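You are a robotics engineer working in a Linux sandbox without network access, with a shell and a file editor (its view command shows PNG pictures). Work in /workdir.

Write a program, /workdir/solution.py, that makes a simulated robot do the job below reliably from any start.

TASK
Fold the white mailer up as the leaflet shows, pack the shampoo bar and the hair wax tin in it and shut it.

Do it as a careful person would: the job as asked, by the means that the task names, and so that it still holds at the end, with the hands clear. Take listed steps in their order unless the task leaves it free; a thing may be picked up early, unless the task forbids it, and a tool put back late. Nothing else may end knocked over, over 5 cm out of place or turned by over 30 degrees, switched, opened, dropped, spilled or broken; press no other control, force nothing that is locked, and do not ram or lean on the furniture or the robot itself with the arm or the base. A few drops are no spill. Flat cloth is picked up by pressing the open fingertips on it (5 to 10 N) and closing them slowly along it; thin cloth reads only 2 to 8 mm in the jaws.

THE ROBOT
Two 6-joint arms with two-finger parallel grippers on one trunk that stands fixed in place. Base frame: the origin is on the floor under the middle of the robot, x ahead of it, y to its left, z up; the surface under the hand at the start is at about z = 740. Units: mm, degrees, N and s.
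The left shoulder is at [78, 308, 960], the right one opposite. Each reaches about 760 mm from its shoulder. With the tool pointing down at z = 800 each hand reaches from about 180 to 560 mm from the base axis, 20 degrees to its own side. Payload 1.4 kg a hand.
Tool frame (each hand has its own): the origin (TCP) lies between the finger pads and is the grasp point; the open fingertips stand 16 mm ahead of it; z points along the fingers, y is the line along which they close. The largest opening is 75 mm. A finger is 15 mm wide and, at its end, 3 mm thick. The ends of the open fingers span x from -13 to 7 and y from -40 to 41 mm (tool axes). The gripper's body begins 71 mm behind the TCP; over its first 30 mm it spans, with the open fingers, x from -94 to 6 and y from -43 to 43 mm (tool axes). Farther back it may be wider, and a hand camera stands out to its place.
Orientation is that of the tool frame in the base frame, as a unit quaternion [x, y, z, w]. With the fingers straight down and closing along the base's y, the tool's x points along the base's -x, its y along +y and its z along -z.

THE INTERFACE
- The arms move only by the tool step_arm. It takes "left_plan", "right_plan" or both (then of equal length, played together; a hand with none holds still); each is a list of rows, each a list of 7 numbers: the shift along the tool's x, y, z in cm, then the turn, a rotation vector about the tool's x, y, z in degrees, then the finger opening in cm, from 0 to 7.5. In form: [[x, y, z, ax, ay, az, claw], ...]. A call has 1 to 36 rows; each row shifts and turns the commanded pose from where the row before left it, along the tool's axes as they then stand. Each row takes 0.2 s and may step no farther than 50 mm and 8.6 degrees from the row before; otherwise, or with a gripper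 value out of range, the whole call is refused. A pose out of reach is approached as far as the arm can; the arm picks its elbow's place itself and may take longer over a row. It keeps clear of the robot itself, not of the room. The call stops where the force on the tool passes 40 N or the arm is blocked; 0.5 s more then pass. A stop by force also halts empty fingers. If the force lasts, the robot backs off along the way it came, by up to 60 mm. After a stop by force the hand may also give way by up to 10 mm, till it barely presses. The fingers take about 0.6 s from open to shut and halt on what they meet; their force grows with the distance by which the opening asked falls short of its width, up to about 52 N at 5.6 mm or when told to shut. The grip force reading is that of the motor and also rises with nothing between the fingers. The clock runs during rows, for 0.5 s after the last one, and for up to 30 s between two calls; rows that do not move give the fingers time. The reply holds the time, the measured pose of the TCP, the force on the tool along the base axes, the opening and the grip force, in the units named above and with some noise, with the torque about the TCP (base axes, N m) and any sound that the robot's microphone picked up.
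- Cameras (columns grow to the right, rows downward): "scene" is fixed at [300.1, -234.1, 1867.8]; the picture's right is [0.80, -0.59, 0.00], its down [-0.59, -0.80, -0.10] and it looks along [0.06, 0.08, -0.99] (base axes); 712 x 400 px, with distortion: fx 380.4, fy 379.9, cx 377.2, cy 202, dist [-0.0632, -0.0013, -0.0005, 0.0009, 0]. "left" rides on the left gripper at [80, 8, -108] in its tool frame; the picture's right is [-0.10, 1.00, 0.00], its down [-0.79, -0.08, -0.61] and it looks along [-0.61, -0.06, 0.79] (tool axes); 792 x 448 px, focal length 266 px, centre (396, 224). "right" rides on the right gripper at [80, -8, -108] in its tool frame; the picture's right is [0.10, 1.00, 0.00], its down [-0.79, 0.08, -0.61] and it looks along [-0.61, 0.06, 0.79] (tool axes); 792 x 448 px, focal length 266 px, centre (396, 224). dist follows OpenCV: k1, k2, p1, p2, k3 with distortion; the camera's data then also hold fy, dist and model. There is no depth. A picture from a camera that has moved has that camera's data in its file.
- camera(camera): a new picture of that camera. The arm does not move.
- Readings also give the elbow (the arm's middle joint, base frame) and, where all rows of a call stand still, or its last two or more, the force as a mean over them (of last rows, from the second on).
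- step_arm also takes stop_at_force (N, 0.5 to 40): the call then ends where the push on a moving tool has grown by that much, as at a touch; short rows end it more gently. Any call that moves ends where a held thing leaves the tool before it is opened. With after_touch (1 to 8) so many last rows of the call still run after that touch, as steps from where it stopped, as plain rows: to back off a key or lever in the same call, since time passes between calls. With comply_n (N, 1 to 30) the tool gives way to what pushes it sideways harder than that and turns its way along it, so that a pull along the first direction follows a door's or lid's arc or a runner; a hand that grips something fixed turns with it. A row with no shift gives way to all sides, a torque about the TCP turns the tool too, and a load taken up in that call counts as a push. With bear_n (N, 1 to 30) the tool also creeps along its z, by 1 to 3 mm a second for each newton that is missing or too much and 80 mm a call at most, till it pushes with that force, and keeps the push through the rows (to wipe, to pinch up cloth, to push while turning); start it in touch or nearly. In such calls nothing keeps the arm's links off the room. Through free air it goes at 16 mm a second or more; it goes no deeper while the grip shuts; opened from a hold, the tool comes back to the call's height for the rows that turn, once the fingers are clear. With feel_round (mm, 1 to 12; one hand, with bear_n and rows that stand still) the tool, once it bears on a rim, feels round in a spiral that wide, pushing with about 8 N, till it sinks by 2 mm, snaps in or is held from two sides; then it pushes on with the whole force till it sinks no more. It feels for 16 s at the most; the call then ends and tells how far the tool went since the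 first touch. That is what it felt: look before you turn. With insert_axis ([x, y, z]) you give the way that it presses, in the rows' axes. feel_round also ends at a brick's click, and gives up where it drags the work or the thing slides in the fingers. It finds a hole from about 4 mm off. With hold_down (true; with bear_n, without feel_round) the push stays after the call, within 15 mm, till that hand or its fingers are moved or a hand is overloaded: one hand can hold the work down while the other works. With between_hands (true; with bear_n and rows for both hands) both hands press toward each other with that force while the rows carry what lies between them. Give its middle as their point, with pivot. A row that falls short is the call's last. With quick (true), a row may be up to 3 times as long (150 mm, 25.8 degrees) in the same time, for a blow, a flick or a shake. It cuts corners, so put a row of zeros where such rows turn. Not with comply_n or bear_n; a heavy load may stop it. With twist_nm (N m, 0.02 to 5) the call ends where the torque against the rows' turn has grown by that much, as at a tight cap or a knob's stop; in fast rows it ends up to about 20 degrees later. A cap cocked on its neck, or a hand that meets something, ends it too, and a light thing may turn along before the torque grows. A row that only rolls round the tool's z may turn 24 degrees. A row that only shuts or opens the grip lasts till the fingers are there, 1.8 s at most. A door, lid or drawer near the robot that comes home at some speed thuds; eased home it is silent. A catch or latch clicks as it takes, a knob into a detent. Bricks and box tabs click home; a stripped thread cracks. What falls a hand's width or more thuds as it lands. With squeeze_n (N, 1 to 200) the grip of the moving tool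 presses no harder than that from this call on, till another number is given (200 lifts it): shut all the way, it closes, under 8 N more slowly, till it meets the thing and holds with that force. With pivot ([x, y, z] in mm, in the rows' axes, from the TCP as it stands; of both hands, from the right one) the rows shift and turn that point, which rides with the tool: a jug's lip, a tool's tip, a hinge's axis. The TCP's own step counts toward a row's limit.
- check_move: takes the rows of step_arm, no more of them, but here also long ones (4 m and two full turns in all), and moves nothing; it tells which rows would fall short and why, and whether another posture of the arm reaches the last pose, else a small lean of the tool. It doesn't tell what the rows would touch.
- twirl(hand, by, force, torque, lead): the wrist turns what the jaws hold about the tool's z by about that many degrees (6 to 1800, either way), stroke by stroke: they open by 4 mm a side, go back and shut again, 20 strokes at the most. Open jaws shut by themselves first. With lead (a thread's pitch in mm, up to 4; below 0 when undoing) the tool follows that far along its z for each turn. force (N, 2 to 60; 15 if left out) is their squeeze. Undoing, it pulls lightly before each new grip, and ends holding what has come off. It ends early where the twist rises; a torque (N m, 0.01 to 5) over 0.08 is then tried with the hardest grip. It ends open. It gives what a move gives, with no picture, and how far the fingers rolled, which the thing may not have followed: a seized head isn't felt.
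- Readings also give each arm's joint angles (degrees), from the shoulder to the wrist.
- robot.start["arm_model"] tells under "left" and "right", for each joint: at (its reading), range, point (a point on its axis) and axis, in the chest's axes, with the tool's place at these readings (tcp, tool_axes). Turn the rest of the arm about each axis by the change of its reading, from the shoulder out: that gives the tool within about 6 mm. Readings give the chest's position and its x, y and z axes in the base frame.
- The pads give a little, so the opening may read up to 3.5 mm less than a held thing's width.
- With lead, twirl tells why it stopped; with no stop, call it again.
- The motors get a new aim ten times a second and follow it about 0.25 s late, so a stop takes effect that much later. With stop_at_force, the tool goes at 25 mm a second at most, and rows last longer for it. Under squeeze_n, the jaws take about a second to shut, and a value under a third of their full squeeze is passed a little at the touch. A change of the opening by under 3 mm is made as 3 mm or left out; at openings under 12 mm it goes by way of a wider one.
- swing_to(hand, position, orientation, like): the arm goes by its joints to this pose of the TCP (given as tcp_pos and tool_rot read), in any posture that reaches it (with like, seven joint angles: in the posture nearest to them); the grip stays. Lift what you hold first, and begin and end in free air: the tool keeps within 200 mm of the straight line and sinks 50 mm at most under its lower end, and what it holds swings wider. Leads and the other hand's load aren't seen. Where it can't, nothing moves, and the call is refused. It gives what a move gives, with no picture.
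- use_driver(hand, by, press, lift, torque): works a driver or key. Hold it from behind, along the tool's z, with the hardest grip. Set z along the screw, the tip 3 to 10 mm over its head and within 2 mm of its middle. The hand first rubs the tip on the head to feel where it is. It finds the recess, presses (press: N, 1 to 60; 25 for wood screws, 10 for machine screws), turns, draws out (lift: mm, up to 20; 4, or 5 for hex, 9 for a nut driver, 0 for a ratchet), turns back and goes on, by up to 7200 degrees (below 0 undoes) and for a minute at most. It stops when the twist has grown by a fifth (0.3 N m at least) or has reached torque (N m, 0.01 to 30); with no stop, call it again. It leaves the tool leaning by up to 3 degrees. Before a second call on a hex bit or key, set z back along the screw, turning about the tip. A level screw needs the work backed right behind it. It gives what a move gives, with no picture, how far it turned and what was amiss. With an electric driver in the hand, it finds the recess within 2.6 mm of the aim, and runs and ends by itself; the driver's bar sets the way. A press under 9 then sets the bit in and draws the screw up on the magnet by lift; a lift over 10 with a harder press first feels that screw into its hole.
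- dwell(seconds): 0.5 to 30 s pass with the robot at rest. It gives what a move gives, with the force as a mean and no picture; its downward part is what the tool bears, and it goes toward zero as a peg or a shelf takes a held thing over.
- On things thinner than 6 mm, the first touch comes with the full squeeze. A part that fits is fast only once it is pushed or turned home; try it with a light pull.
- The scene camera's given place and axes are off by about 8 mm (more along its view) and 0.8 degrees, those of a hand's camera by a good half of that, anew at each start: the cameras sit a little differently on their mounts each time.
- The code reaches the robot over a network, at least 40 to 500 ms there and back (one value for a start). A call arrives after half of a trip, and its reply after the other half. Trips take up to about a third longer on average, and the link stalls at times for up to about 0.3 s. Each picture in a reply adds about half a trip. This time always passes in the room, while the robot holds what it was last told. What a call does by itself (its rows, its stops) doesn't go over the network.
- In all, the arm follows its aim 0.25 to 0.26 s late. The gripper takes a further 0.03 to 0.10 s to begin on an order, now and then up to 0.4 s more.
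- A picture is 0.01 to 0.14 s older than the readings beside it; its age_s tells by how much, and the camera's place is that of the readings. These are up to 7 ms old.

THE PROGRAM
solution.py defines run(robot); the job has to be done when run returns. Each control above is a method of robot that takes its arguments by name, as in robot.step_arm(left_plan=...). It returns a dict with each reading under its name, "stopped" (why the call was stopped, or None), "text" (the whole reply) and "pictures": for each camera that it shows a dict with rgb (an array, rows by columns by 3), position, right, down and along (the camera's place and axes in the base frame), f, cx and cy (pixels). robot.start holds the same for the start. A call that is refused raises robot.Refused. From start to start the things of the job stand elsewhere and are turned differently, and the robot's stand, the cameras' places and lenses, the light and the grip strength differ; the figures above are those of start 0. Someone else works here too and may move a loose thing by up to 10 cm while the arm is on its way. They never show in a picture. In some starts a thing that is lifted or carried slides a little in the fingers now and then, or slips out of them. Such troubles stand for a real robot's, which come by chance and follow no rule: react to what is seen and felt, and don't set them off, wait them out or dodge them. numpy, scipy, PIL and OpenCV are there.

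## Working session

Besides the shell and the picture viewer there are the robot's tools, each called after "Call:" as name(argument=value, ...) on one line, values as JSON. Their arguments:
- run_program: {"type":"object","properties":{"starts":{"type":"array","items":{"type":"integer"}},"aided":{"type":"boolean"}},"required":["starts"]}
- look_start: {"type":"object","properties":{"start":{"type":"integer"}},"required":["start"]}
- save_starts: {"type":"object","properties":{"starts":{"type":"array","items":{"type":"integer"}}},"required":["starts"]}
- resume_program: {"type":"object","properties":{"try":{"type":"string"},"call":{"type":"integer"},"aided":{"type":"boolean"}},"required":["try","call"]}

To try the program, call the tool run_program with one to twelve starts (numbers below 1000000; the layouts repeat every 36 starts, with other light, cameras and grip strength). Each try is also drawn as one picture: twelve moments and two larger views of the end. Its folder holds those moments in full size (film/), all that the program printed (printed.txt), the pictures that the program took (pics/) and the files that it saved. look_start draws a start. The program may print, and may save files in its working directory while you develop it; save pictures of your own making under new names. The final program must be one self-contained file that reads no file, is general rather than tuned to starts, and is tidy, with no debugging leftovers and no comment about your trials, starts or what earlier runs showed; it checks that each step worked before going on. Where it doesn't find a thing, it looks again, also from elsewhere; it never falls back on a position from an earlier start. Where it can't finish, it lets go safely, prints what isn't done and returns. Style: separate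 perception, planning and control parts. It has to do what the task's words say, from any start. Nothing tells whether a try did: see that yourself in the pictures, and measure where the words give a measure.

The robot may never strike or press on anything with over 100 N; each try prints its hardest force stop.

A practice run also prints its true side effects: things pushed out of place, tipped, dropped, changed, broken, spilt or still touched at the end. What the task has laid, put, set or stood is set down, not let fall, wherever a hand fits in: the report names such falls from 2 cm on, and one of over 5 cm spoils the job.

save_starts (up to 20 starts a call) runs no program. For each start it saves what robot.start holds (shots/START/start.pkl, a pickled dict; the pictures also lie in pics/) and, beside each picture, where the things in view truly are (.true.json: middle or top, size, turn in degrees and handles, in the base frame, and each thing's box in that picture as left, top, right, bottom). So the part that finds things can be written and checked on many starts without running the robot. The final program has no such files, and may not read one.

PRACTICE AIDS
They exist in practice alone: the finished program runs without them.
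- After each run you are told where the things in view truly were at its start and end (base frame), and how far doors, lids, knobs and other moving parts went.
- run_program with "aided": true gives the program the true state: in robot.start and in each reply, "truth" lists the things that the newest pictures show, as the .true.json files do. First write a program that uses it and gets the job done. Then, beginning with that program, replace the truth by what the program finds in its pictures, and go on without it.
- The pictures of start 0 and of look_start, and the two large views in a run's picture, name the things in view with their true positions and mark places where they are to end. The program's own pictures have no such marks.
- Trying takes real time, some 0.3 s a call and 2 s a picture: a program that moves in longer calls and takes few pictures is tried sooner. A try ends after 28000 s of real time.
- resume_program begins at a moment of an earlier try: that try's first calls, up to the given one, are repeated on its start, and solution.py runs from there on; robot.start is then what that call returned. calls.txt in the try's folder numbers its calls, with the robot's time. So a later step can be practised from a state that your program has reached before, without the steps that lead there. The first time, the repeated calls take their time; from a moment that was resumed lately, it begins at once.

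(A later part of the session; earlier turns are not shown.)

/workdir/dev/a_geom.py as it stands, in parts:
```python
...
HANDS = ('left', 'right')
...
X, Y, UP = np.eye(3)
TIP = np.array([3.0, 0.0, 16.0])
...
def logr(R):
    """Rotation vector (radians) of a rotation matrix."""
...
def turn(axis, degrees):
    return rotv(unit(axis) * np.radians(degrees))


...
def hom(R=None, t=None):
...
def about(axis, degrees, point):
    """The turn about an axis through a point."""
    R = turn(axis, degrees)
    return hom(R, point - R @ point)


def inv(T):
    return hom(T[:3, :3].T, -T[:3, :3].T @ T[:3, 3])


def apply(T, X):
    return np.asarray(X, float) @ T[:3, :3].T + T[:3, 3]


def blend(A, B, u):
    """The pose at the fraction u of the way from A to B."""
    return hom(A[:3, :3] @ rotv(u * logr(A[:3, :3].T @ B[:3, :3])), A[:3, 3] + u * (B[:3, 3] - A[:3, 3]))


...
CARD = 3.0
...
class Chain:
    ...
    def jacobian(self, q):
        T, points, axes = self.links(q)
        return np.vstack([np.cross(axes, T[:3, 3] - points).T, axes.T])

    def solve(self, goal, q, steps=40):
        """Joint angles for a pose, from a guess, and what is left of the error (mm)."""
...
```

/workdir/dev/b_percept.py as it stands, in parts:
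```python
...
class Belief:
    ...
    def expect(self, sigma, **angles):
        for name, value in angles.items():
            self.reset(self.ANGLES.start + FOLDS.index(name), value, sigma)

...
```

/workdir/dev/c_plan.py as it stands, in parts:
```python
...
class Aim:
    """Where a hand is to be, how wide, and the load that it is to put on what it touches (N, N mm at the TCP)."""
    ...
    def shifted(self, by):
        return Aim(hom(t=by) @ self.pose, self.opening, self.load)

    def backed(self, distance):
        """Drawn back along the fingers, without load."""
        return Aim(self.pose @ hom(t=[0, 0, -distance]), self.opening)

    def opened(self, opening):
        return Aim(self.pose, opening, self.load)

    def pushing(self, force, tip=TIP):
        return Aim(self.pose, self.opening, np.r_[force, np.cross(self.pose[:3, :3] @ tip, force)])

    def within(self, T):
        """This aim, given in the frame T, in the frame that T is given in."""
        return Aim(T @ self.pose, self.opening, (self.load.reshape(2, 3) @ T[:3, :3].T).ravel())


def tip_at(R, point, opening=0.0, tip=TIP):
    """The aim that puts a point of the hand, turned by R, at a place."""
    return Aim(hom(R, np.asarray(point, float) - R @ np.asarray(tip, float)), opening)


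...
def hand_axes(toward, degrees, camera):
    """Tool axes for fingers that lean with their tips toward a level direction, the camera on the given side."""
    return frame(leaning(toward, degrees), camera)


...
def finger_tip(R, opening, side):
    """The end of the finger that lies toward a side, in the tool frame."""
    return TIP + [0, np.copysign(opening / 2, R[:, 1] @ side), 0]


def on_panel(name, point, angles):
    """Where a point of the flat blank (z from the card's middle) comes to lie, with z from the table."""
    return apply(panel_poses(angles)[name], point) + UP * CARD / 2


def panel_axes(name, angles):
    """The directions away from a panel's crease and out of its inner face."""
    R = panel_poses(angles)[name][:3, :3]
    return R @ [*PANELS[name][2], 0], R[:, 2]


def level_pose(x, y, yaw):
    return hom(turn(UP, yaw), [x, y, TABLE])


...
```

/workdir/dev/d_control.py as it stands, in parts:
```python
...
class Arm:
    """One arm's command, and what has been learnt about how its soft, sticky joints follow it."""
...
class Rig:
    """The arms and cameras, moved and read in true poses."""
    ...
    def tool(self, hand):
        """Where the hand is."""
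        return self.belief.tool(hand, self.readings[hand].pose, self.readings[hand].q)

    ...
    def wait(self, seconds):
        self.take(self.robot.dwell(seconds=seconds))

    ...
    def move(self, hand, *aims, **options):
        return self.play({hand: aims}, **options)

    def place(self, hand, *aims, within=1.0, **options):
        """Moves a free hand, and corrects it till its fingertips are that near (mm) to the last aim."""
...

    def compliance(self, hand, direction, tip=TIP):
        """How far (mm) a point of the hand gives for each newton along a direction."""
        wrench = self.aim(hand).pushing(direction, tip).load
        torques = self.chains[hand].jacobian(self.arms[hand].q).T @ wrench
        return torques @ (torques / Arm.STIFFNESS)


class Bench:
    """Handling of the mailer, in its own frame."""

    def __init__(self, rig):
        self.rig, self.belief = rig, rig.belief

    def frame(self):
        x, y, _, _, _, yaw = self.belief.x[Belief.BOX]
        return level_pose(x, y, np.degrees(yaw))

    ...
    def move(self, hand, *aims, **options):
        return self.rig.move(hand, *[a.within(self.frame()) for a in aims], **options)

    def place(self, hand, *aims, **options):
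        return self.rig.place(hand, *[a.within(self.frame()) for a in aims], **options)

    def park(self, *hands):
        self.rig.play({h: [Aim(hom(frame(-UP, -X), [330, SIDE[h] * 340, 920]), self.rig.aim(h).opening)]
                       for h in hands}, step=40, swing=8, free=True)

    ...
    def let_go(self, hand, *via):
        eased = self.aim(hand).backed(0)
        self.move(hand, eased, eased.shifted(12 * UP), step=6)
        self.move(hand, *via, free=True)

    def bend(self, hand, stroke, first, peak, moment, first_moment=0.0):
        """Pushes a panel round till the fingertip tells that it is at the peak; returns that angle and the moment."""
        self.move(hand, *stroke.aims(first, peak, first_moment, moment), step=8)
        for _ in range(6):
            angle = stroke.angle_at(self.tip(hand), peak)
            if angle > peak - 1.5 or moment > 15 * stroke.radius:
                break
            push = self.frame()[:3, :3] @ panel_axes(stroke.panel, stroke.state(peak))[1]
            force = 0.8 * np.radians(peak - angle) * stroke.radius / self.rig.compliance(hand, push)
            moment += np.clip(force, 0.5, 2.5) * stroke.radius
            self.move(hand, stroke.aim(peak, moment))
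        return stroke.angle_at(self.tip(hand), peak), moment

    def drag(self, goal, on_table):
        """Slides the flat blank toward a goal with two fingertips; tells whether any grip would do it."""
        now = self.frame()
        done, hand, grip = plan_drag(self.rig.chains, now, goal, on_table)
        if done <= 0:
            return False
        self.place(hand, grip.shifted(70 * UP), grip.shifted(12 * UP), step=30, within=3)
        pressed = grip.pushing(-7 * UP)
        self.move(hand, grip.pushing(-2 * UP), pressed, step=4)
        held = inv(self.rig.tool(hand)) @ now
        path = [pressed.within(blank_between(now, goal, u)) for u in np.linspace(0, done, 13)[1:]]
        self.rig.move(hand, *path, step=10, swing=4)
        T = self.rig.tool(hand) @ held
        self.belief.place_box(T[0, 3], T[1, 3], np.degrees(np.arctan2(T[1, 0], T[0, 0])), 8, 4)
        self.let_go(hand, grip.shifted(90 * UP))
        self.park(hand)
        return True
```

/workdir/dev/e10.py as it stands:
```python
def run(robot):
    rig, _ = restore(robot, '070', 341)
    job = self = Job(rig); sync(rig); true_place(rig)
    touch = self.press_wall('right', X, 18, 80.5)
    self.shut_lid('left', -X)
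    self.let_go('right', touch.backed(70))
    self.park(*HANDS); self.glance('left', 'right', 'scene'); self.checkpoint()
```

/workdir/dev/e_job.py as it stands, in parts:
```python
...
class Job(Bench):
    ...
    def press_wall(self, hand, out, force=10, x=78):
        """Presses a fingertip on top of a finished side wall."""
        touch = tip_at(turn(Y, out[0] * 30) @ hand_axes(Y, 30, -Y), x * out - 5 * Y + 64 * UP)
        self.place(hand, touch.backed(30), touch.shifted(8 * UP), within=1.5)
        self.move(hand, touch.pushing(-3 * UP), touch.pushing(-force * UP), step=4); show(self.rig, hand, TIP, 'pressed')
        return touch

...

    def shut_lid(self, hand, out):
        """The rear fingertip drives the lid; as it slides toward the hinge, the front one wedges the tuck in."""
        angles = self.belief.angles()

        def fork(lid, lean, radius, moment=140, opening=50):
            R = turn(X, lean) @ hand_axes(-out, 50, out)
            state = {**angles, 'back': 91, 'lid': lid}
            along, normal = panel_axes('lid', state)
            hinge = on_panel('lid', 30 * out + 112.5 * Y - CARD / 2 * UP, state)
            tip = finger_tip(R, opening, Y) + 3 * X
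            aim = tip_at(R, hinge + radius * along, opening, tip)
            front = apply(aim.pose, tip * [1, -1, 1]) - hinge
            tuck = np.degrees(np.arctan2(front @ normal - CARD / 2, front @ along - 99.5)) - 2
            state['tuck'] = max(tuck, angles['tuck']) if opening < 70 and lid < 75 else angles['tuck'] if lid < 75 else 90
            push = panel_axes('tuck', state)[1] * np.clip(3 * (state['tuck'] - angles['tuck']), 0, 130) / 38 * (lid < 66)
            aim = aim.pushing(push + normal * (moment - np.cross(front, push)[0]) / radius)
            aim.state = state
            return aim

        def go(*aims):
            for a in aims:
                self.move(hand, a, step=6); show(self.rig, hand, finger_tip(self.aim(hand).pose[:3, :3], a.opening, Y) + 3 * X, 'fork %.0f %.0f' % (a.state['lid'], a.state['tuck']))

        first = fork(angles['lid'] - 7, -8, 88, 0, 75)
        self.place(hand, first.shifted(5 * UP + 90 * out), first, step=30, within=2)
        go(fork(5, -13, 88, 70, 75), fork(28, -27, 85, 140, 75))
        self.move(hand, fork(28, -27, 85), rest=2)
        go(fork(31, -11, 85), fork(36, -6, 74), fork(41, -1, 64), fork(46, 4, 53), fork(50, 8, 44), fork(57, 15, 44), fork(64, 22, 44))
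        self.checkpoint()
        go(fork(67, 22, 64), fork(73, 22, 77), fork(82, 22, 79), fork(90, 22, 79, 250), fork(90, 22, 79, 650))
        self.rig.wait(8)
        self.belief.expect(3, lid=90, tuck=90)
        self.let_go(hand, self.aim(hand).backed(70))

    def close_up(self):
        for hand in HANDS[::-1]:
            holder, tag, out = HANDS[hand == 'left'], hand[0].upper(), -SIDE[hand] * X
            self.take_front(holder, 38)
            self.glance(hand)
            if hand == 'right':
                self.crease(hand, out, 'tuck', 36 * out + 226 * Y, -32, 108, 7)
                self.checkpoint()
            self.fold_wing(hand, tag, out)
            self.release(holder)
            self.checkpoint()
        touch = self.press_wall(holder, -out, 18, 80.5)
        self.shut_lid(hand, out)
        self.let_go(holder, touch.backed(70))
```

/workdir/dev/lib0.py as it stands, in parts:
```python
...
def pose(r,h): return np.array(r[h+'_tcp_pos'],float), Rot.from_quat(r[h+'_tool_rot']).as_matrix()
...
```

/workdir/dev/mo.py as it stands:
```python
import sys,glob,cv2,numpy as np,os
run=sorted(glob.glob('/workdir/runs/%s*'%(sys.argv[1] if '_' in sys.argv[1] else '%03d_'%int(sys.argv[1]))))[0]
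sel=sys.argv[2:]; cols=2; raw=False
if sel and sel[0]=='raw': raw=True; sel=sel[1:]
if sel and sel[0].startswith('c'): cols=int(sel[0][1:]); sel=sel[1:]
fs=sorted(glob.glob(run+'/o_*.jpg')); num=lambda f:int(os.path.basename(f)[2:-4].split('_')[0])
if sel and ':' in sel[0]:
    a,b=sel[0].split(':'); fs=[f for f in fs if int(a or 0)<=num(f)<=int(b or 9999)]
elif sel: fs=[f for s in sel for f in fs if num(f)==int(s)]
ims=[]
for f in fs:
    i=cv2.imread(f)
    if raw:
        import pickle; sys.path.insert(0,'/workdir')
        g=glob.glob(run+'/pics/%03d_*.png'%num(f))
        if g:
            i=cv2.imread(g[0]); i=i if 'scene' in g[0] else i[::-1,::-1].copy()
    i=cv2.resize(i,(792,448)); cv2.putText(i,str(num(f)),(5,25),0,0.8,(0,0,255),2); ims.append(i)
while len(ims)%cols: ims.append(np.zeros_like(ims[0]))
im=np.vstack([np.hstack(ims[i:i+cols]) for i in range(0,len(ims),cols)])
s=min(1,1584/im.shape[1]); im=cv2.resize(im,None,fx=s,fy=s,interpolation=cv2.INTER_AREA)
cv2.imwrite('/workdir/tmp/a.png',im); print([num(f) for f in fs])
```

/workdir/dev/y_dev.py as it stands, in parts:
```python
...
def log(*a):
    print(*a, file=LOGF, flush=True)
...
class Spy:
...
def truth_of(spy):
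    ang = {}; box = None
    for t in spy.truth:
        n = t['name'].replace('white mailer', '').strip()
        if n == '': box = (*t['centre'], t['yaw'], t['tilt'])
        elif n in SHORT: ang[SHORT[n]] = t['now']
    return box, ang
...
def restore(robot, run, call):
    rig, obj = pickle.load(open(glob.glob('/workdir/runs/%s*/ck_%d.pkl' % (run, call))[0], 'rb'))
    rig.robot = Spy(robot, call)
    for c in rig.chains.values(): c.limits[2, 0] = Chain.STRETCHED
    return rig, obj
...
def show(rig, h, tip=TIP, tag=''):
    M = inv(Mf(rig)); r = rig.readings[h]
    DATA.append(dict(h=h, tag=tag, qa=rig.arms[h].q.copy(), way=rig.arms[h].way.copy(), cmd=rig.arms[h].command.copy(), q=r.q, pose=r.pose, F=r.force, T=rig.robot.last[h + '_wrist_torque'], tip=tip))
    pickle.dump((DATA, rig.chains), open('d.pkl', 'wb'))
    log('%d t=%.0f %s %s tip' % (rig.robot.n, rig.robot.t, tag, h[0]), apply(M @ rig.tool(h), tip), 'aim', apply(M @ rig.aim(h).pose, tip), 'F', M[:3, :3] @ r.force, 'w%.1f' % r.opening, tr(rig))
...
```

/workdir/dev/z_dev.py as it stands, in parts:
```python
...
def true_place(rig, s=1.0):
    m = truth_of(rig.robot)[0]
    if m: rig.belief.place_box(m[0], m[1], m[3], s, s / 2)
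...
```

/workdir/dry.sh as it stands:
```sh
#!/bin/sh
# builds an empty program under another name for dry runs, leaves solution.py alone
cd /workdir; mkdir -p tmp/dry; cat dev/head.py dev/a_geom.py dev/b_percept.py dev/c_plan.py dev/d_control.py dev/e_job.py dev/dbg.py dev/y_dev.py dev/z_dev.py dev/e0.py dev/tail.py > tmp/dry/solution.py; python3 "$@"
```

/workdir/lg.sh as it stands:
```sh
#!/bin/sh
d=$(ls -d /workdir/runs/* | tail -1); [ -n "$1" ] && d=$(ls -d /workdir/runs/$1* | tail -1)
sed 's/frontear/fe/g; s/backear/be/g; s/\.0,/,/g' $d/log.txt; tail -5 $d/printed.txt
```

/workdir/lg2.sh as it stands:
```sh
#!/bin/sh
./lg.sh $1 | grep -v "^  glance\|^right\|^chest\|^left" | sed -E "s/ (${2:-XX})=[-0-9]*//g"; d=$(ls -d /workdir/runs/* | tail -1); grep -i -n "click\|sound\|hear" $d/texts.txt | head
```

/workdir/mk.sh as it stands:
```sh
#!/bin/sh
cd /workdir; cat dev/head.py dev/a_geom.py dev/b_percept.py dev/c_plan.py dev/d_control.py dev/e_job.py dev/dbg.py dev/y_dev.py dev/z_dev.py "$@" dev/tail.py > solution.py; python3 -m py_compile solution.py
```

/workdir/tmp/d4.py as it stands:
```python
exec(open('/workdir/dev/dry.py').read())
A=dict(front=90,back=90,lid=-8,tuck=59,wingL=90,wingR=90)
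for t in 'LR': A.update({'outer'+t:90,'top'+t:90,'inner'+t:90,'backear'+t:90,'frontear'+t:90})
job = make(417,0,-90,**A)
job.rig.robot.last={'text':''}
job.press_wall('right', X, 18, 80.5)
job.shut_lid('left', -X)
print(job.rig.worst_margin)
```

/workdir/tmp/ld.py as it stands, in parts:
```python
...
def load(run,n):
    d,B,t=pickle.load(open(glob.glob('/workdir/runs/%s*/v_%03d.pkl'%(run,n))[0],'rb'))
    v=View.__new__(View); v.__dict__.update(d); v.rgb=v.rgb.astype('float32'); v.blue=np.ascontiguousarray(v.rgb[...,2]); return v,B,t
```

```bash
cd /workdir && python3 - <<'EOF'
s=open('dev/e_job.py').read()
a=s.index("    def shut_lid(self, hand, out):"); b=s.index("    def close_up(self):")
new='''    def shut_lid(self, hand, out):
        """The rear fingertip drives the lid; as it slides toward the hinge, the front one wedges the tuck in."""
        angles = self.belief.angles()

        def fork(lid, lean, radius, moment=200, opening=50):
            R = turn(X, lean) @ hand_axes(-out, 52, out)
            state = {**angles, 'back': 91, 'lid': lid}
            along, normal = panel_axes('lid', state)
            hinge = on_panel('lid', -28 * out + 112.5 * Y - CARD / 2 * UP, state)
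            tip = finger_tip(R, opening, Y) + 3 * X
            aim = tip_at(R, hinge + radius * along, opening, tip)
            front = apply(aim.pose, tip * [1, -1, 1]) - hinge
            tuck = np.degrees(np.arctan2(front @ normal - CARD / 2, front @ along - 99.5)) - 2
            state['tuck'] = max(tuck, angles['tuck']) if opening < 70 and lid < 75 else angles['tuck'] if lid < 75 else 90
            push = panel_axes('tuck', state)[1] * np.clip(3 * (state['tuck'] - angles['tuck']), 0, 130) / 38 * (lid < 66)
            aim = aim.pushing(push + normal * (moment - np.cross(front, push)[0]) / radius)
            aim.state = state
            return aim

        def see(a):
            show(self.rig, hand, finger_tip(self.aim(hand).pose[:3, :3], a.opening, Y) + 3 * X, 'fork %.0f %.0f' % (a.state['lid'], a.state['tuck']))

        first = fork(angles['lid'] - 7, -8, 89, 0, 75)
        self.place(hand, first.shifted(5 * UP + 140 * out), first, step=30, within=2)
        over = fork(30, -31, 88)
        wide = over.opened(75); wide.state = {**over.state, 'lid': 25}
        self.follow(hand, fork(5, -13, 89, 90, 75), wide, over, fork(32, -11, 86), fork(36, -6, 75), fork(41, -1, 65),
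                    fork(46, 4, 55), fork(50, 8, 47), fork(57, 15, 47), fork(64, 22, 47), see=see)
        self.checkpoint()
        self.follow(hand, fork(67, 22, 64), fork(73, 22, 77), fork(82, 22, 79), see=see)
        for a in (fork(90, 22, 79, 250), fork(90, 22, 79, 650)):
            self.move(hand, a, step=6); see(a)
        self.rig.wait(8)
        self.belief.expect(3, lid=90, tuck=90)
        self.let_go(hand, self.aim(hand).backed(70))

'''
open('dev/e_job.py','w').write(s[:a]+new+s[b:])
s=open('dev/d_control.py').read()
a=s.index("    def compliance(self, hand, direction"); b=s.index("class Bench:")
s=s[:a]+'''    def compliance(self, hand):
        """How far (mm) the fingertips give for each newton, as a matrix."""
        J = self.chains[hand].jacobian(self.arms[hand].q)
        J = J[:3] + np.cross(J[3:].T, self.aim(hand).pose[:3, :3] @ TIP).T
        return (J / Arm.STIFFNESS) @ J.T


'''+s[b:]
s=s.replace("stroke.radius / self.rig.compliance(hand, push)","stroke.radius / (push @ self.rig.compliance(hand) @ push)")
s=s.replace("    def drag(self, goal, on_table):",'''    def follow(self, hand, *aims, most=4.0, see=None):
        """Goes from aim to aim against something that yields, adding the force that it takes to keep up."""
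        R, extra = self.frame()[:3, :3], np.zeros(3)
        for aim in aims:
            for _ in range(3):
                self.move(hand, Aim(aim.pose, aim.opening, aim.load + aim.pushing(extra).load), step=6, rest=1)
                behind = apply(aim.pose, TIP) - self.tip(hand)
                if see: see(aim); log('     extra', extra)
                extra = extra + 0.7 * R.T @ np.linalg.solve(self.rig.compliance(hand) + 0.5 * np.eye(3), R @ behind)
                extra *= min(1, most / (np.linalg.norm(extra) + 1e-9))
                if np.linalg.norm(behind[1:]) < 3:
                    break

    def drag(self, goal, on_table):''')
open('dev/d_control.py','w').write(s)
s=open('dev/dry.py').read()
s+='''
def follow(self, hand, *aims, **k): self.move(hand, *aims)
Job.follow = follow
'''
open('dev/dry.py','w').write(s)
EOF
sed -i "s/press_wall('right', X, 18, 80.5)/press_wall('right', X, 22, 79.5)/" tmp/d4.py dev/e10.py; sed -i 's/x \* out - 5 \* Y + 64 \* UP/x * out + 8 * Y + 64 * UP/' dev/e_job.py
./dry.sh tmp/d4.py; ./mk.sh dev/e10.py
```

```text
(np.float64(13.035370156873189), 'r', 4, 0, 'park:929')
```

Call:
resume_program(try="070_start26", call=341, aided=true)

```text
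start 26: the program ran to its end; ended at 771 s after 44 calls; force stops 0; side effects: none; picture: runs/073_start26/film.png
truly, at the start (base frame, mm): white mailer middle [343.0, -45.0, 741.0], turned -167.0 degrees; shampoo bar middle [443.0, 338.0, 750.0], turned 104.0 degrees; white mailer inside top [344.0, -49.0, 743.0], turned -167.0 degrees; hair wax tin middle [366.0, -389.0, 749.0], turned 51.0 degrees; white mailer front wall middle [325.0, 35.0, 741.0], turned to 0.0 degrees (shut 90.0, open 0.0); white mailer left front ear middle [425.0, 56.0, 741.0], turned to -0.0 degrees (shut 90.0, open 0.0); white mailer right front ear middle [225.0, 12.0, 741.0], turned to -0.0 degrees (shut 90.0, open 0.0); white mailer lid middle [378.0, -203.0, 741.0], turned to -0.0 degrees (shut 90.0, open 0.0); white mailer right lid wing middle [286.0, -224.0, 741.0], turned to 0.0 degrees (shut 90.0, open 0.0); white mailer tuck flap middle [395.0, -278.0, 741.0], turned to -0.0 degrees (shut 90.0, open 0.0); white mailer back wall middle [361.0, -125.0, 741.0], turned to -0.0 degrees (shut 90.0, open 0.0); white mailer right back ear middle [260.0, -146.0, 741.0], turned to 0.0 degrees (shut 90.0, open 0.0); white mailer left outer wall middle [454.0, -20.0, 741.0], turned to -0.0 degrees (shut 90.0, open 0.0); white mailer right outer wall middle [232.0, -69.0, 741.0], turned to -0.0 degrees (shut 90.0, open 0.0); white mailer left lid wing middle [470.0, -183.0, 741.0], turned to 0.0 degrees (shut 90.0, open 0.0); white mailer left wall top middle [487.0, -13.0, 741.0], turned to -0.0 degrees (shut 90.0, open 0.0)
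truly, at the end (base frame, mm): shampoo bar middle [443.0, 338.0, 750.0], turned 104.0 degrees; hair wax tin middle [366.0, -389.0, 749.0], turned 51.0 degrees; white mailer right wall top middle [418.0, -81.0, 803.0], turned to 80.4 degrees (shut 90.0, open 0.0); white mailer left wall top middle [420.0, 80.0, 803.0], turned to 81.3 degrees (shut 90.0, open 0.0); white mailer right outer wall middle [418.0, -84.0, 772.0], turned to 89.6 degrees (shut 90.0, open 0.0); white mailer left outer wall middle [420.0, 83.0, 772.0], turned to 89.6 degrees (shut 90.0, open 0.0); white mailer right inner wall middle [418.0, -77.0, 774.0], turned to 98.8 degrees (shut 90.0, open 0.0); white mailer left inner wall middle [420.0, 76.0, 774.0], turned to 97.9 degrees (shut 90.0, open 0.0); white mailer left lid wing middle [421.0, 72.0, 778.0], turned to 89.8 degrees (shut 90.0, open 0.0); white mailer lid middle [419.0, 0.0, 800.0], turned to 91.5 degrees (shut 90.0, open 0.0); white mailer front wall middle [367.0, 0.0, 772.0], turned to 89.3 degrees (shut 90.0, open 0.0); white mailer tuck flap middle [370.0, 0.0, 771.0], turned to 88.1 degrees (shut 90.0, open 0.0); white mailer back wall middle [470.0, -1.0, 772.0], turned to 91.1 degrees (shut 90.0, open 0.0)
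truly, parts that move: white mailer front wall turns from 90 (shut) to 0 (open) degrees: 0 at the start, 0 to 90.2 on the way, 89.3 at the end; white mailer left front ear turns from 90 (shut) to 0 (open) degrees: -0 at the start, -0 to 89.5 on the way, 89.5 at the end; white mailer right front ear turns from 90 (shut) to 0 (open) degrees: -0 at the start, -0 to -0 on the way, -0 at the end; white mailer lid turns from 90 (shut) to 0 (open) degrees: -0 at the start, -7.7 to 91.5 on the way, 91.5 at the end; white mailer right lid wing turns from 90 (shut) to 0 (open) degrees: 0 at the start, 0 to 89.1 on the way, 89 at the end; white mailer tuck flap turns from 90 (shut) to 0 (open) degrees: -0 at the start, -0 to 117.4 on the way, 88.1 at the end; white mailer back wall turns from 90 (shut) to 0 (open) degrees: -0 at the start, -0 to 91.3 on the way, 91.1 at the end; white mailer right back ear turns from 90 (shut) to 0 (open) degrees: 0 at the start, 0 to 90 on the way, 90 at the end
```

```bash
cd /workdir && ./lg2.sh "" "feL|feR|beL|beR|outerL|outerR|topL|topR|innerL|innerR|front" | tail -70; grep -c "held thing" runs/073*/texts.txt
```

```text
343 t=701 pressed r tip [80.3 -4.7 56.7] aim [79.5  8.  64. ] F [ 1.   0.7 20.2] w0.0 T[418, -3, 742, -91, 0] wingR=88 wingL=90 lid=-8 back=89
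346 t=709 fork 5 59 l tip [ 26.5  42.7 148.9] aim [ 28.   42.6 151.2] F [1.6 4.4 0.1] w74.9 T[418, -3, 742, -91, 0] tuck=59 wingR=88 lid=4 wingL=90 back=91
     extra [0. 0. 0.]
347 t=711 fork 25 59 l tip [ 29.3  20.3 138. ] aim [ 28.   17.1 132.3] F [-1.1 -0.8  2.7] w74.9 T[418, -3, 741, -91, 0] tuck=59 wingR=88 lid=20 back=91 wingL=90
     extra [ 0.1 -0.   0.3]
348 t=712 fork 25 59 l tip [ 28.9  19.5 136.6] aim [ 28.   17.1 132.3] F [0.4 0.9 2.3] w74.9 T[418, -3, 741, -91, 0] tuck=59 wingR=88 lid=20 back=91 wingL=90
     extra [ 0.1 -0.4 -0.4]
349 t=713 fork 25 59 l tip [ 28.2  17.5 131.9] aim [ 28.   17.1 132.3] F [-0.6 -2.3  1.1] w74.9 T[418, -3, 741, -91, 0] tuck=59 wingR=88 lid=23 wingL=90 back=91
     extra [ 0.2 -0.7 -1. ]
350 t=714 fork 30 59 l tip [ 27.7   7.3 136. ] aim [ 28.    6.4 138.7] F [ 2.2 11.6  2.3] w50.2 T[418, -3, 741, -91, 0] wingR=88 tuck=59 lid=29 back=91 wingL=90
     extra [ 0.2 -0.7 -0.9]
351 t=716 fork 32 59 l tip [ 27.6   1.3 132.7] aim [ 28.    4.9 135.4] F [1.9 5.1 1.2] w50.2 T[418, -3, 741, -91, 0] wingR=88 tuck=59 lid=33 wingL=90 back=91
     extra [ 0.  -0.8 -0.5]
352 t=717 fork 32 59 l tip [ 27.4   0.9 132.2] aim [ 28.    4.9 135.4] F [-0.7  3.2  1.4] w50.2 T[418, -3, 741, -91, 0] wingR=88 tuck=59 lid=34 wingL=90 back=91
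     extra [-0.  -0.5 -0.3]
353 t=718 fork 32 59 l tip [ 27.4   1.2 132.2] aim [ 28.    4.9 135.4] F [0.5 3.3 0.8] w50.2 T[418, -3, 741, -91, 0] wingR=88 tuck=59 lid=34 wingL=90 back=91
     extra [-0.1 -0.2  0.1]
354 t=720 fork 36 73 l tip [ 29.2   4.  124.8] aim [ 28.    6.5 123.3] F [0.5 2.4 2. ] w50.2 T[418, -3, 741, -91, 0] wingR=88 tuck=72 lid=35 wingL=90 back=91
     extra [-0.2  0.1  0.4]
355 t=721 fork 36 73 l tip [ 28.9   4.1 124.3] aim [ 28.    6.5 123.3] F [0.2 0.6 3.3] w50.2 T[418, -3, 741, -91, 0] wingR=88 tuck=72 lid=35 wingL=90 back=91
     extra [-0.1  0.4  0.1]
356 t=722 fork 41 89 l tip [ 27.    8.3 111.5] aim [ 28.    8.1 111.8] F [1.8 3.1 2.5] w50.5 T[418, -3, 741, -91, 0] wingR=89 tuck=92 lid=40 wingL=90 back=91
     extra [-0.1  0.7 -0.2]
357 t=724 fork 46 105 l tip [ 26.1  10.  101.3] aim [ 28.   11.2 101.1] F [-0.   0.8  2.9] w50.5 T[418, -3, 741, -91, 0] wingR=89 tuck=102 lid=47 wingL=90 back=91
     extra [ 0.1  0.7 -0.3]
358 t=725 fork 50 116 l tip [27.7 10.2 92. ] aim [28.  14.9 93.2] F [-3.6 -6.9  7.5] w50.9 T[418, -3, 741, -91, 0] wingR=89 tuck=110 lid=53 wingL=90 back=90
     extra [ 0.7  1.  -0.7]
359 t=726 fork 50 116 l tip [26.8 12.  91.5] aim [28.  14.9 93.2] F [-1.8 -2.2  4.9] w48.3 T[418, -3, 741, -91, 0] wingR=89 tuck=114 lid=54 wingL=90 back=91
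     extra [ 1.   1.5 -1.1]
360 t=728 fork 50 116 l tip [26.6 12.2 91.6] aim [28.  14.9 93.2] F [-1.4 -2.3  6.1] w48.3 T[418, -3, 741, -91, 0] wingR=89 tuck=114 lid=54 wingL=90 back=91
     extra [ 1.3  1.8 -1.2]
361 t=729 fork 57 116 l tip [26.6 10.9 85. ] aim [28.  11.4 88.7] F [-1.9  0.3  3.9] w48.3 T[418, -3, 741, -91, 0] wingR=89 tuck=117 lid=62 back=90 wingL=90
     extra [ 1.6  2.1 -1.3]
362 t=730 fork 57 116 l tip [26.3 10.9 85. ] aim [28.  11.4 88.7] F [-0.6 -2.9  3.2] w48.3 T[418, -3, 741, -91, 0] wingR=89 tuck=117 lid=62 back=90 wingL=90
     extra [ 1.5  1.9 -0.8]
363 t=731 fork 57 116 l tip [26.4 10.8 85. ] aim [28.  11.4 88.7] F [-0.6  0.3  1.9] w48.3 T[418, -3, 741, -91, 0] wingR=89 tuck=117 lid=62 back=90 wingL=90
     extra [ 1.3  1.7 -0.2]
364 t=732 fork 64 116 l tip [26.3  8.5 80.5] aim [28.   8.5 83.7] F [ 0.2 -0.5  1.3] w48.3 T[418, -3, 741, -91, 0] wingR=89 tuck=117 lid=69 back=90 wingL=90
     extra [1.2 1.5 0.3]
365 t=733 fork 64 116 l tip [26.4  8.5 80.5] aim [28.   8.5 83.7] F [-0.   0.3  1.1] w48.3 T[418, -3, 741, -91, 0] wingR=89 tuck=117 lid=69 back=90 wingL=90
     extra [1.1 1.3 0.9]
366 t=734 fork 64 116 l tip [26.4  8.4 80.7] aim [28.   8.5 83.7] F [0.6 0.1 1.8] w48.3 T[418, -3, 741, -91, 0] wingR=89 tuck=117 lid=69 back=90 wingL=90
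     extra [0.9 1.  1.4]
checkpoint 366
367 t=736 fork 67 87 l tip [26.4 -6.1 85.6] aim [28.  -8.3 87.9] F [-2.2  1.1  1.6] w48.3 T[418, -3, 741, -91, 0] wingR=89 tuck=106 lid=66 wingL=90 back=91
     extra [0. 0. 0.]
368 t=737 fork 67 87 l tip [26.  -7.1 84.6] aim [28.  -8.3 87.9] F [0.5 4.3 0.4] w51.3 T[418, -3, 741, -91, 0] wingR=89 tuck=105 lid=66 wingL=90 back=91
     extra [-0.3 -0.6  0.8]
369 t=738 fork 67 87 l tip [26.  -7.4 84.8] aim [28.  -8.3 87.9] F [ 1.5  3.2 -0.1] w51.3 T[418, -3, 741, -91, 0] wingR=89 tuck=105 lid=66 wingL=90 back=91
     extra [-0.7 -1.2  1.6]
370 t=740 fork 73 59 l tip [ 26.2 -16.1  88.2] aim [ 28.  -23.2  85.2] F [ 0.3  3.8 -0.2] w51.3 T[418, -3, 741, -91, 0] wingR=89 tuck=105 lid=67 wingL=90 back=91
     extra [-0.9 -1.6  2.2]
371 t=741 fork 73 59 l tip [ 26.5 -20.8  87.1] aim [ 28.  -23.2  85.2] F [-2.3 -1.2  2.4] w51.7 T[418, -3, 741, -91, 0] wingR=89 tuck=105 lid=68 wingL=90 back=91
     extra [-0.7 -2.3  2.3]
372 t=742 fork 82 90 l tip [ 28.7 -31.1  71.1] aim [ 28.  -27.8  73.6] F [-0.7  2.2  3.5] w51.3 T[418, -3, 741, -91, 0] tuck=97 wingR=89 lid=82 wingL=90 back=91
     extra [-0.3 -2.3  1.8]
373 t=743 fork 82 90 l tip [ 28.8 -31.3  71.2] aim [ 28.  -27.8  73.6] F [-0.6  0.8  0.7] w51.3 T[418, -3, 741, -91, 0] tuck=97 wingR=89 lid=82 wingL=90 back=91
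     extra [-0.6 -2.2  2.1]
374 t=744 fork 82 90 l tip [ 28.9 -31.3  71.4] aim [ 28.  -27.8  73.6] F [-0.4  0.3  1.6] w51.3 T[418, -3, 741, -91, 0] tuck=97 wingR=89 lid=82 wingL=90 back=91
     extra [-0.8 -1.9  2.4]
375 t=746 fork 90 90 l tip [ 25.9 -29.2  58.1] aim [ 28.  -28.6  62.6] F [1.7 1.4 2.9] w51.3 T[418, -3, 741, -91, 0] tuck=88 wingR=89 lid=92 wingL=90 back=91
376 t=747 fork 90 90 l tip [ 25.1 -29.8  56.7] aim [ 28.  -28.6  62.6] F [-0.9 -0.3  9.1] w51.3 T[418, -3, 741, -91, 0] tuck=88 wingR=89 lid=92 wingL=90 back=91
checkpoint 385
0
```

```bash
cd /workdir && python3 dev/mo.py 73 raw; cat shots/26/pics/*scene*.true.json | python3 -c "
import json,sys
d=json.load(sys.stdin)
for t in (d if isinstance(d,list) else d.get('things',d)):
    if 'mailer ' not in t['name'] or 'inside' in t['name']: print(t)
"; ls shots/26/pics
```

```text
[383, 384, 385]
{'name': 'white mailer', 'centre': [343.0, -45.0, 741.0], 'size': [166.0, 103.0, 3.0], 'yaw': -167.0, 'tilt': 0, 'foot_top_z': [740.0, 743.0], 'box': [354, 193, 427, 281]}
{'name': 'shampoo bar', 'centre': [443.0, 338.0, 750.0], 'size': [78.0, 52.0, 20.0], 'yaw': 104.0, 'tilt': 0, 'foot_top_z': [740.0, 760.0], 'box': [187, 199, 230, 236]}
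{'name': 'white mailer inside', 'top': [344.0, -49.0, 743.0], 'size': [122.0, 76.0], 'yaw': -167.0}
{'name': 'hair wax tin', 'centre': [366.0, -389.0, 749.0], 'size': [52.0, 52.0, 18.0], 'yaw': 51.0, 'tilt': 0, 'foot_top_z': [740.0, 758.0], 'box': [531, 188, 555, 213]}
000_left.json
000_left.png
000_left.true.json
000_right.json
000_right.png
000_right.true.json
000_scene.json
000_scene.png
000_scene.true.json
```

View /workdir/tmp/a.png

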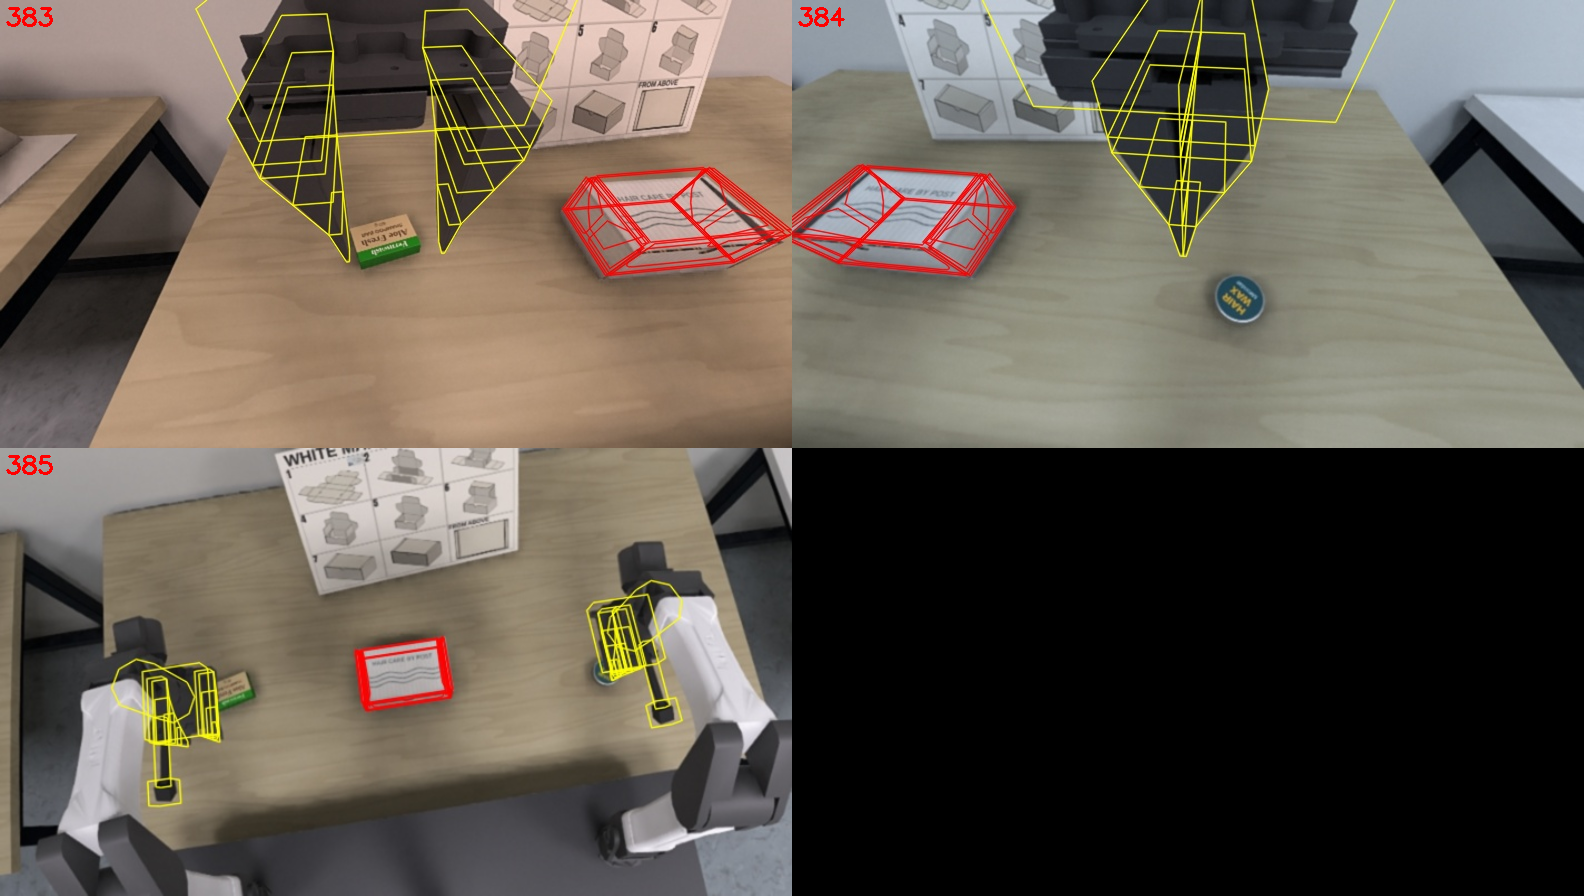

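```bash
cd /workdir && cat > dev/e11.py <<'EOF'
def run(robot):
    rig, _ = restore(robot, '022', 24) if os.path.exists(glob.glob('/workdir/runs/022*')[0] + '/ck_24.pkl') and False else (None, None)
    rig = Rig(Spy(robot)); job = self = Job(rig); true_place(rig)
    self.park(*HANDS)
    def pose():
        m = truth_of(rig.robot)[0]; return level_pose(m[0], m[1], m[3])
    def trial(name, hand, grip, D, force):
        self.glance('scene')
        self.place(hand, grip.shifted(50 * UP), grip.shifted(12 * UP), step=30, within=3)
        pressed = grip.pushing(-force * UP)
        self.move(hand, grip.pushing(-2 * UP), pressed, step=4)
        b0 = pose(); t0 = rig.tool(hand)
        now = self.frame()
        rig.move(hand, *[pressed.within(now @ blend(np.eye(4), D, u)) if abs(D[0, 1]) < 1e-6 else pressed.within(now @ about(UP, u * np.degrees(np.arcsin(D[1, 0])), apply(grip.pose, TIP))) for u in np.linspace(0, 1, 7)[1:]], step=8, swing=4, rest=1)
        b1 = pose(); t1 = rig.tool(hand)
        p0, p1 = apply(t0, TIP), apply(t1, TIP)
        moved = apply(b1 @ inv(b0), p0)
        log(name, 'force', force, 'tip moved', (p1 - p0)[:2], 'card moved', (moved - p0)[:2], 'hand turned %.1f card turned %.1f' % (np.degrees(logr(t1[:3, :3] @ t0[:3, :3].T)[2]), np.degrees(logr(b1[:3, :3] @ b0[:3, :3].T)[2])), 'F', rig.readings[hand].force)
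        true_place(rig)
        self.let_go(hand, self.aim(hand).backed(0).shifted(50 * UP))
    s = 1
    for lean in (0, 20, -20):
        for w in (70, 0):
            s = -s
            trial('lid lean %d w %d shift' % (lean, w), 'right', tip_at(hand_axes(X, lean, X), [0, 160, CARD], w), hom(t=[s * 40, 0, 0]), 7)
    for lean in (0, 20):
        for force in (3, 10):
            s = -s
            trial('lid lean %d turn' % lean, 'right', tip_at(hand_axes(X, lean, X), [0, 160, CARD], 75), hom(turn(UP, s * 20)), force)
    for lean in (0, 20):
        for force in (3, 10):
            s = -s
            trial('ear+wing lean %d turn' % lean, 'right', tip_at(hand_axes(X, lean, X), [100, 120, CARD], 75), hom(turn(UP, s * 20)), force)
EOF
./mk.sh dev/e11.py
```

```text
(no output)
```

Call:
run_program(starts=[26], aided=true)

```text
start 26: the program ran to its end; ended at 143 s after 86 calls; force stops 0; side effects: none; picture: runs/074_start26/film.png
truly, at the start (base frame, mm): white mailer middle [343.0, -45.0, 741.0], turned -167.0 degrees; shampoo bar middle [443.0, 338.0, 750.0], turned 104.0 degrees; white mailer inside top [344.0, -49.0, 743.0], turned -167.0 degrees; hair wax tin middle [366.0, -389.0, 749.0], turned 51.0 degrees; white mailer front wall middle [325.0, 35.0, 741.0], turned to 0.0 degrees (shut 90.0, open 0.0); white mailer left front ear middle [425.0, 56.0, 741.0], turned to -0.0 degrees (shut 90.0, open 0.0); white mailer right front ear middle [225.0, 12.0, 741.0], turned to -0.0 degrees (shut 90.0, open 0.0); white mailer lid middle [378.0, -203.0, 741.0], turned to -0.0 degrees (shut 90.0, open 0.0); white mailer right lid wing middle [286.0, -224.0, 741.0], turned to 0.0 degrees (shut 90.0, open 0.0); white mailer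 tuck flap middle [395.0, -278.0, 741.0], turned to -0.0 degrees (shut 90.0, open 0.0); white mailer back wall middle [361.0, -125.0, 741.0], turned to -0.0 degrees (shut 90.0, open 0.0); white mailer right back ear middle [260.0, -146.0, 741.0], turned to 0.0 degrees (shut 90.0, open 0.0); white mailer left outer wall middle [454.0, -20.0, 741.0], turned to -0.0 degrees (shut 90.0, open 0.0); white mailer right outer wall middle [232.0, -69.0, 741.0], turned to -0.0 degrees (shut 90.0, open 0.0); white mailer left lid wing middle [470.0, -183.0, 741.0], turned to 0.0 degrees (shut 90.0, open 0.0); white mailer left wall top middle [487.0, -13.0, 741.0], turned to -0.0 degrees (shut 90.0, open 0.0)
truly, at the end (base frame, mm): white mailer middle [321.0, -36.0, 742.0], turned -150.0 degrees; shampoo bar middle [443.0, 338.0, 750.0], turned 104.0 degrees; white mailer inside top [323.0, -39.0, 743.0], turned -150.0 degrees; hair wax tin middle [366.0, -389.0, 749.0], turned 51.0 degrees; white mailer right lid wing middle [319.0, -224.0, 742.0], turned to 0.0 degrees (shut 90.0, open 0.0); white mailer right back ear middle [272.0, -156.0, 742.0], turned to 0.0 degrees (shut 90.0, open 0.0); white mailer lid middle [401.0, -177.0, 742.0], turned to 0.0 degrees (shut 90.0, open 0.0); white mailer back wall middle [362.0, -107.0, 741.0], turned to -0.0 degrees (shut 90.0, open 0.0); white mailer right outer wall middle [222.0, -92.0, 742.0], turned to 0.0 degrees (shut 90.0, open 0.0); white mailer right wall top middle [192.0, -109.0, 742.0], turned to -0.0 degrees (shut 90.0, open 0.0); white mailer tuck flap middle [439.0, -244.0, 742.0], turned to 0.0 degrees (shut 90.0, open 0.0); white mailer right inner wall middle [164.0, -125.0, 742.0], turned to -0.0 degrees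 (shut 90.0, open 0.0); white mailer left lid wing middle [483.0, -131.0, 742.0], turned to 0.0 degrees (shut 90.0, open 0.0); white mailer left back ear middle [450.0, -55.0, 742.0], turned to 0.0 degrees (shut 90.0, open 0.0); white mailer right front ear middle [192.0, -16.0, 742.0], turned to 0.0 degrees (shut 90.0, open 0.0); white mailer front wall middle [281.0, 35.0, 741.0], turned to 0.0 degrees (shut 90.0, open 0.0)
truly, parts that move: white mailer front wall turns from 90 (shut) to 0 (open) degrees: 0 at the start, 0 to 0 on the way, 0 at the end; white mailer left front ear turns from 90 (shut) to 0 (open) degrees: -0 at the start, -0 to -0 on the way, -0 at the end; white mailer right front ear turns from 90 (shut) to 0 (open) degrees: -0 at the start, -0 to -0 on the way, 0 at the end; white mailer lid turns from 90 (shut) to 0 (open) degrees: -0 at the start, -0 to -0 on the way, 0 at the end; white mailer right lid wing turns from 90 (shut) to 0 (open) degrees: 0 at the start, 0 to 0 on the way, 0 at the end; white mailer tuck flap turns from 90 (shut) to 0 (open) degrees: -0 at the start, -0 to -0 on the way, 0 at the end; white mailer back wall turns from 90 (shut) to 0 (open) degrees: -0 at the start, -0 to -0 on the way, -0 at the end; white mailer right back ear turns from 90 (shut) to 0 (open) degrees: 0 at the start, 0 to 0 on the way, 0 at the end
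```

```bash
cd /workdir && ./lg2.sh "" | tail -40
```

```text
lid lean 0 w 70 shift force 7 tip moved [13.4  0.9] card moved [9. 3.] hand turned 0.8 card turned 0.0 F [-6.  -1.7  5.9]
lid lean 0 w 0 shift force 7 tip moved [-18.7  -2.3] card moved [-15.5  -4.2] hand turned 0.0 card turned -2.0 F [3.7 0.9 3.6]
lid lean 20 w 70 shift force 7 tip moved [22.   3.2] card moved [19.4  4.4] hand turned 0.8 card turned 2.0 F [-5.8 -1.4  4.9]
  !! margin right 4 joint 4 aim 0
  !! margin right 5 joint 4 aim 0
lid lean 20 w 0 shift force 7 tip moved [-12.8  -1.8] card moved [-11.7  -2.7] hand turned 0.1 card turned -1.0 F [4.7 1.9 5.7]
lid lean -20 w 70 shift force 7 tip moved [ 1.5 -1. ] card moved [-0.  0.] hand turned -0.1 card turned 0.0 F [-3.2 -0.9 14.8]
lid lean -20 w 0 shift force 7 tip moved [-16.1  -3.1] card moved [-11.7  -3.6] hand turned -0.1 card turned -1.0 F [2.8 1.1 3.8]
lid lean 0 turn force 3 tip moved [-7.5  1.3] card moved [5.7 0.6] hand turned -19.2 card turned 1.0 F [1.5 1.4 1.8]
lid lean 0 turn force 10 tip moved [-7.8 -4.8] card moved [-1.  0.] hand turned 19.0 card turned 0.0 F [ 0.5 -0.5  7.6]
lid lean 20 turn force 3 tip moved [-6.7  0.2] card moved [6.7 0.7] hand turned -19.0 card turned 1.0 F [2.6 1.6 1.2]
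lid lean 20 turn force 10 tip moved [8.7 3.3] card moved [-0.  0.] hand turned 18.6 card turned 0.0 F [-2.3 -2.2  7.7]
ear+wing lean 0 turn force 3 tip moved [-7.3 -0.4] card moved [2. 1.] hand turned -19.4 card turned 0.0 F [-0.8 -0.4  1.6]
ear+wing lean 0 turn force 10 tip moved [ 1.3 -1.8] card moved [ 1.2 -2.6] hand turned 18.5 card turned 11.0 F [-0.6 -1.   7.2]
ear+wing lean 20 turn force 3 tip moved [-5.5 -1.6] card moved [6.6 0.3] hand turned -19.0 card turned 1.0 F [ 0.  -0.4  1.2]
ear+wing lean 20 turn force 10 tip moved [10.   6.9] card moved [ 1.7 -0.1] hand turned 18.5 card turned 4.0 F [3.7 0.4 9.1]
```

```bash
cd /workdir && python3 - <<'EOF'
import cv2,numpy as np
for k,rng in enumerate((range(0,18),range(18,36))):
    ims=[]
    for s in rng:
        i=cv2.imread('shots/%d/pics/000_scene.png'%s); i=cv2.resize(i,(528,297),interpolation=cv2.INTER_AREA); cv2.putText(i,str(s),(5,22),0,0.8,(0,0,255),2); ims.append(i)
    cv2.imwrite('tmp/m%d.jpg'%k,np.vstack([np.hstack(ims[i:i+3]) for i in range(0,18,3)]),[cv2.IMWRITE_JPEG_QUALITY,90])
EOF
```

```text
(no output)
```

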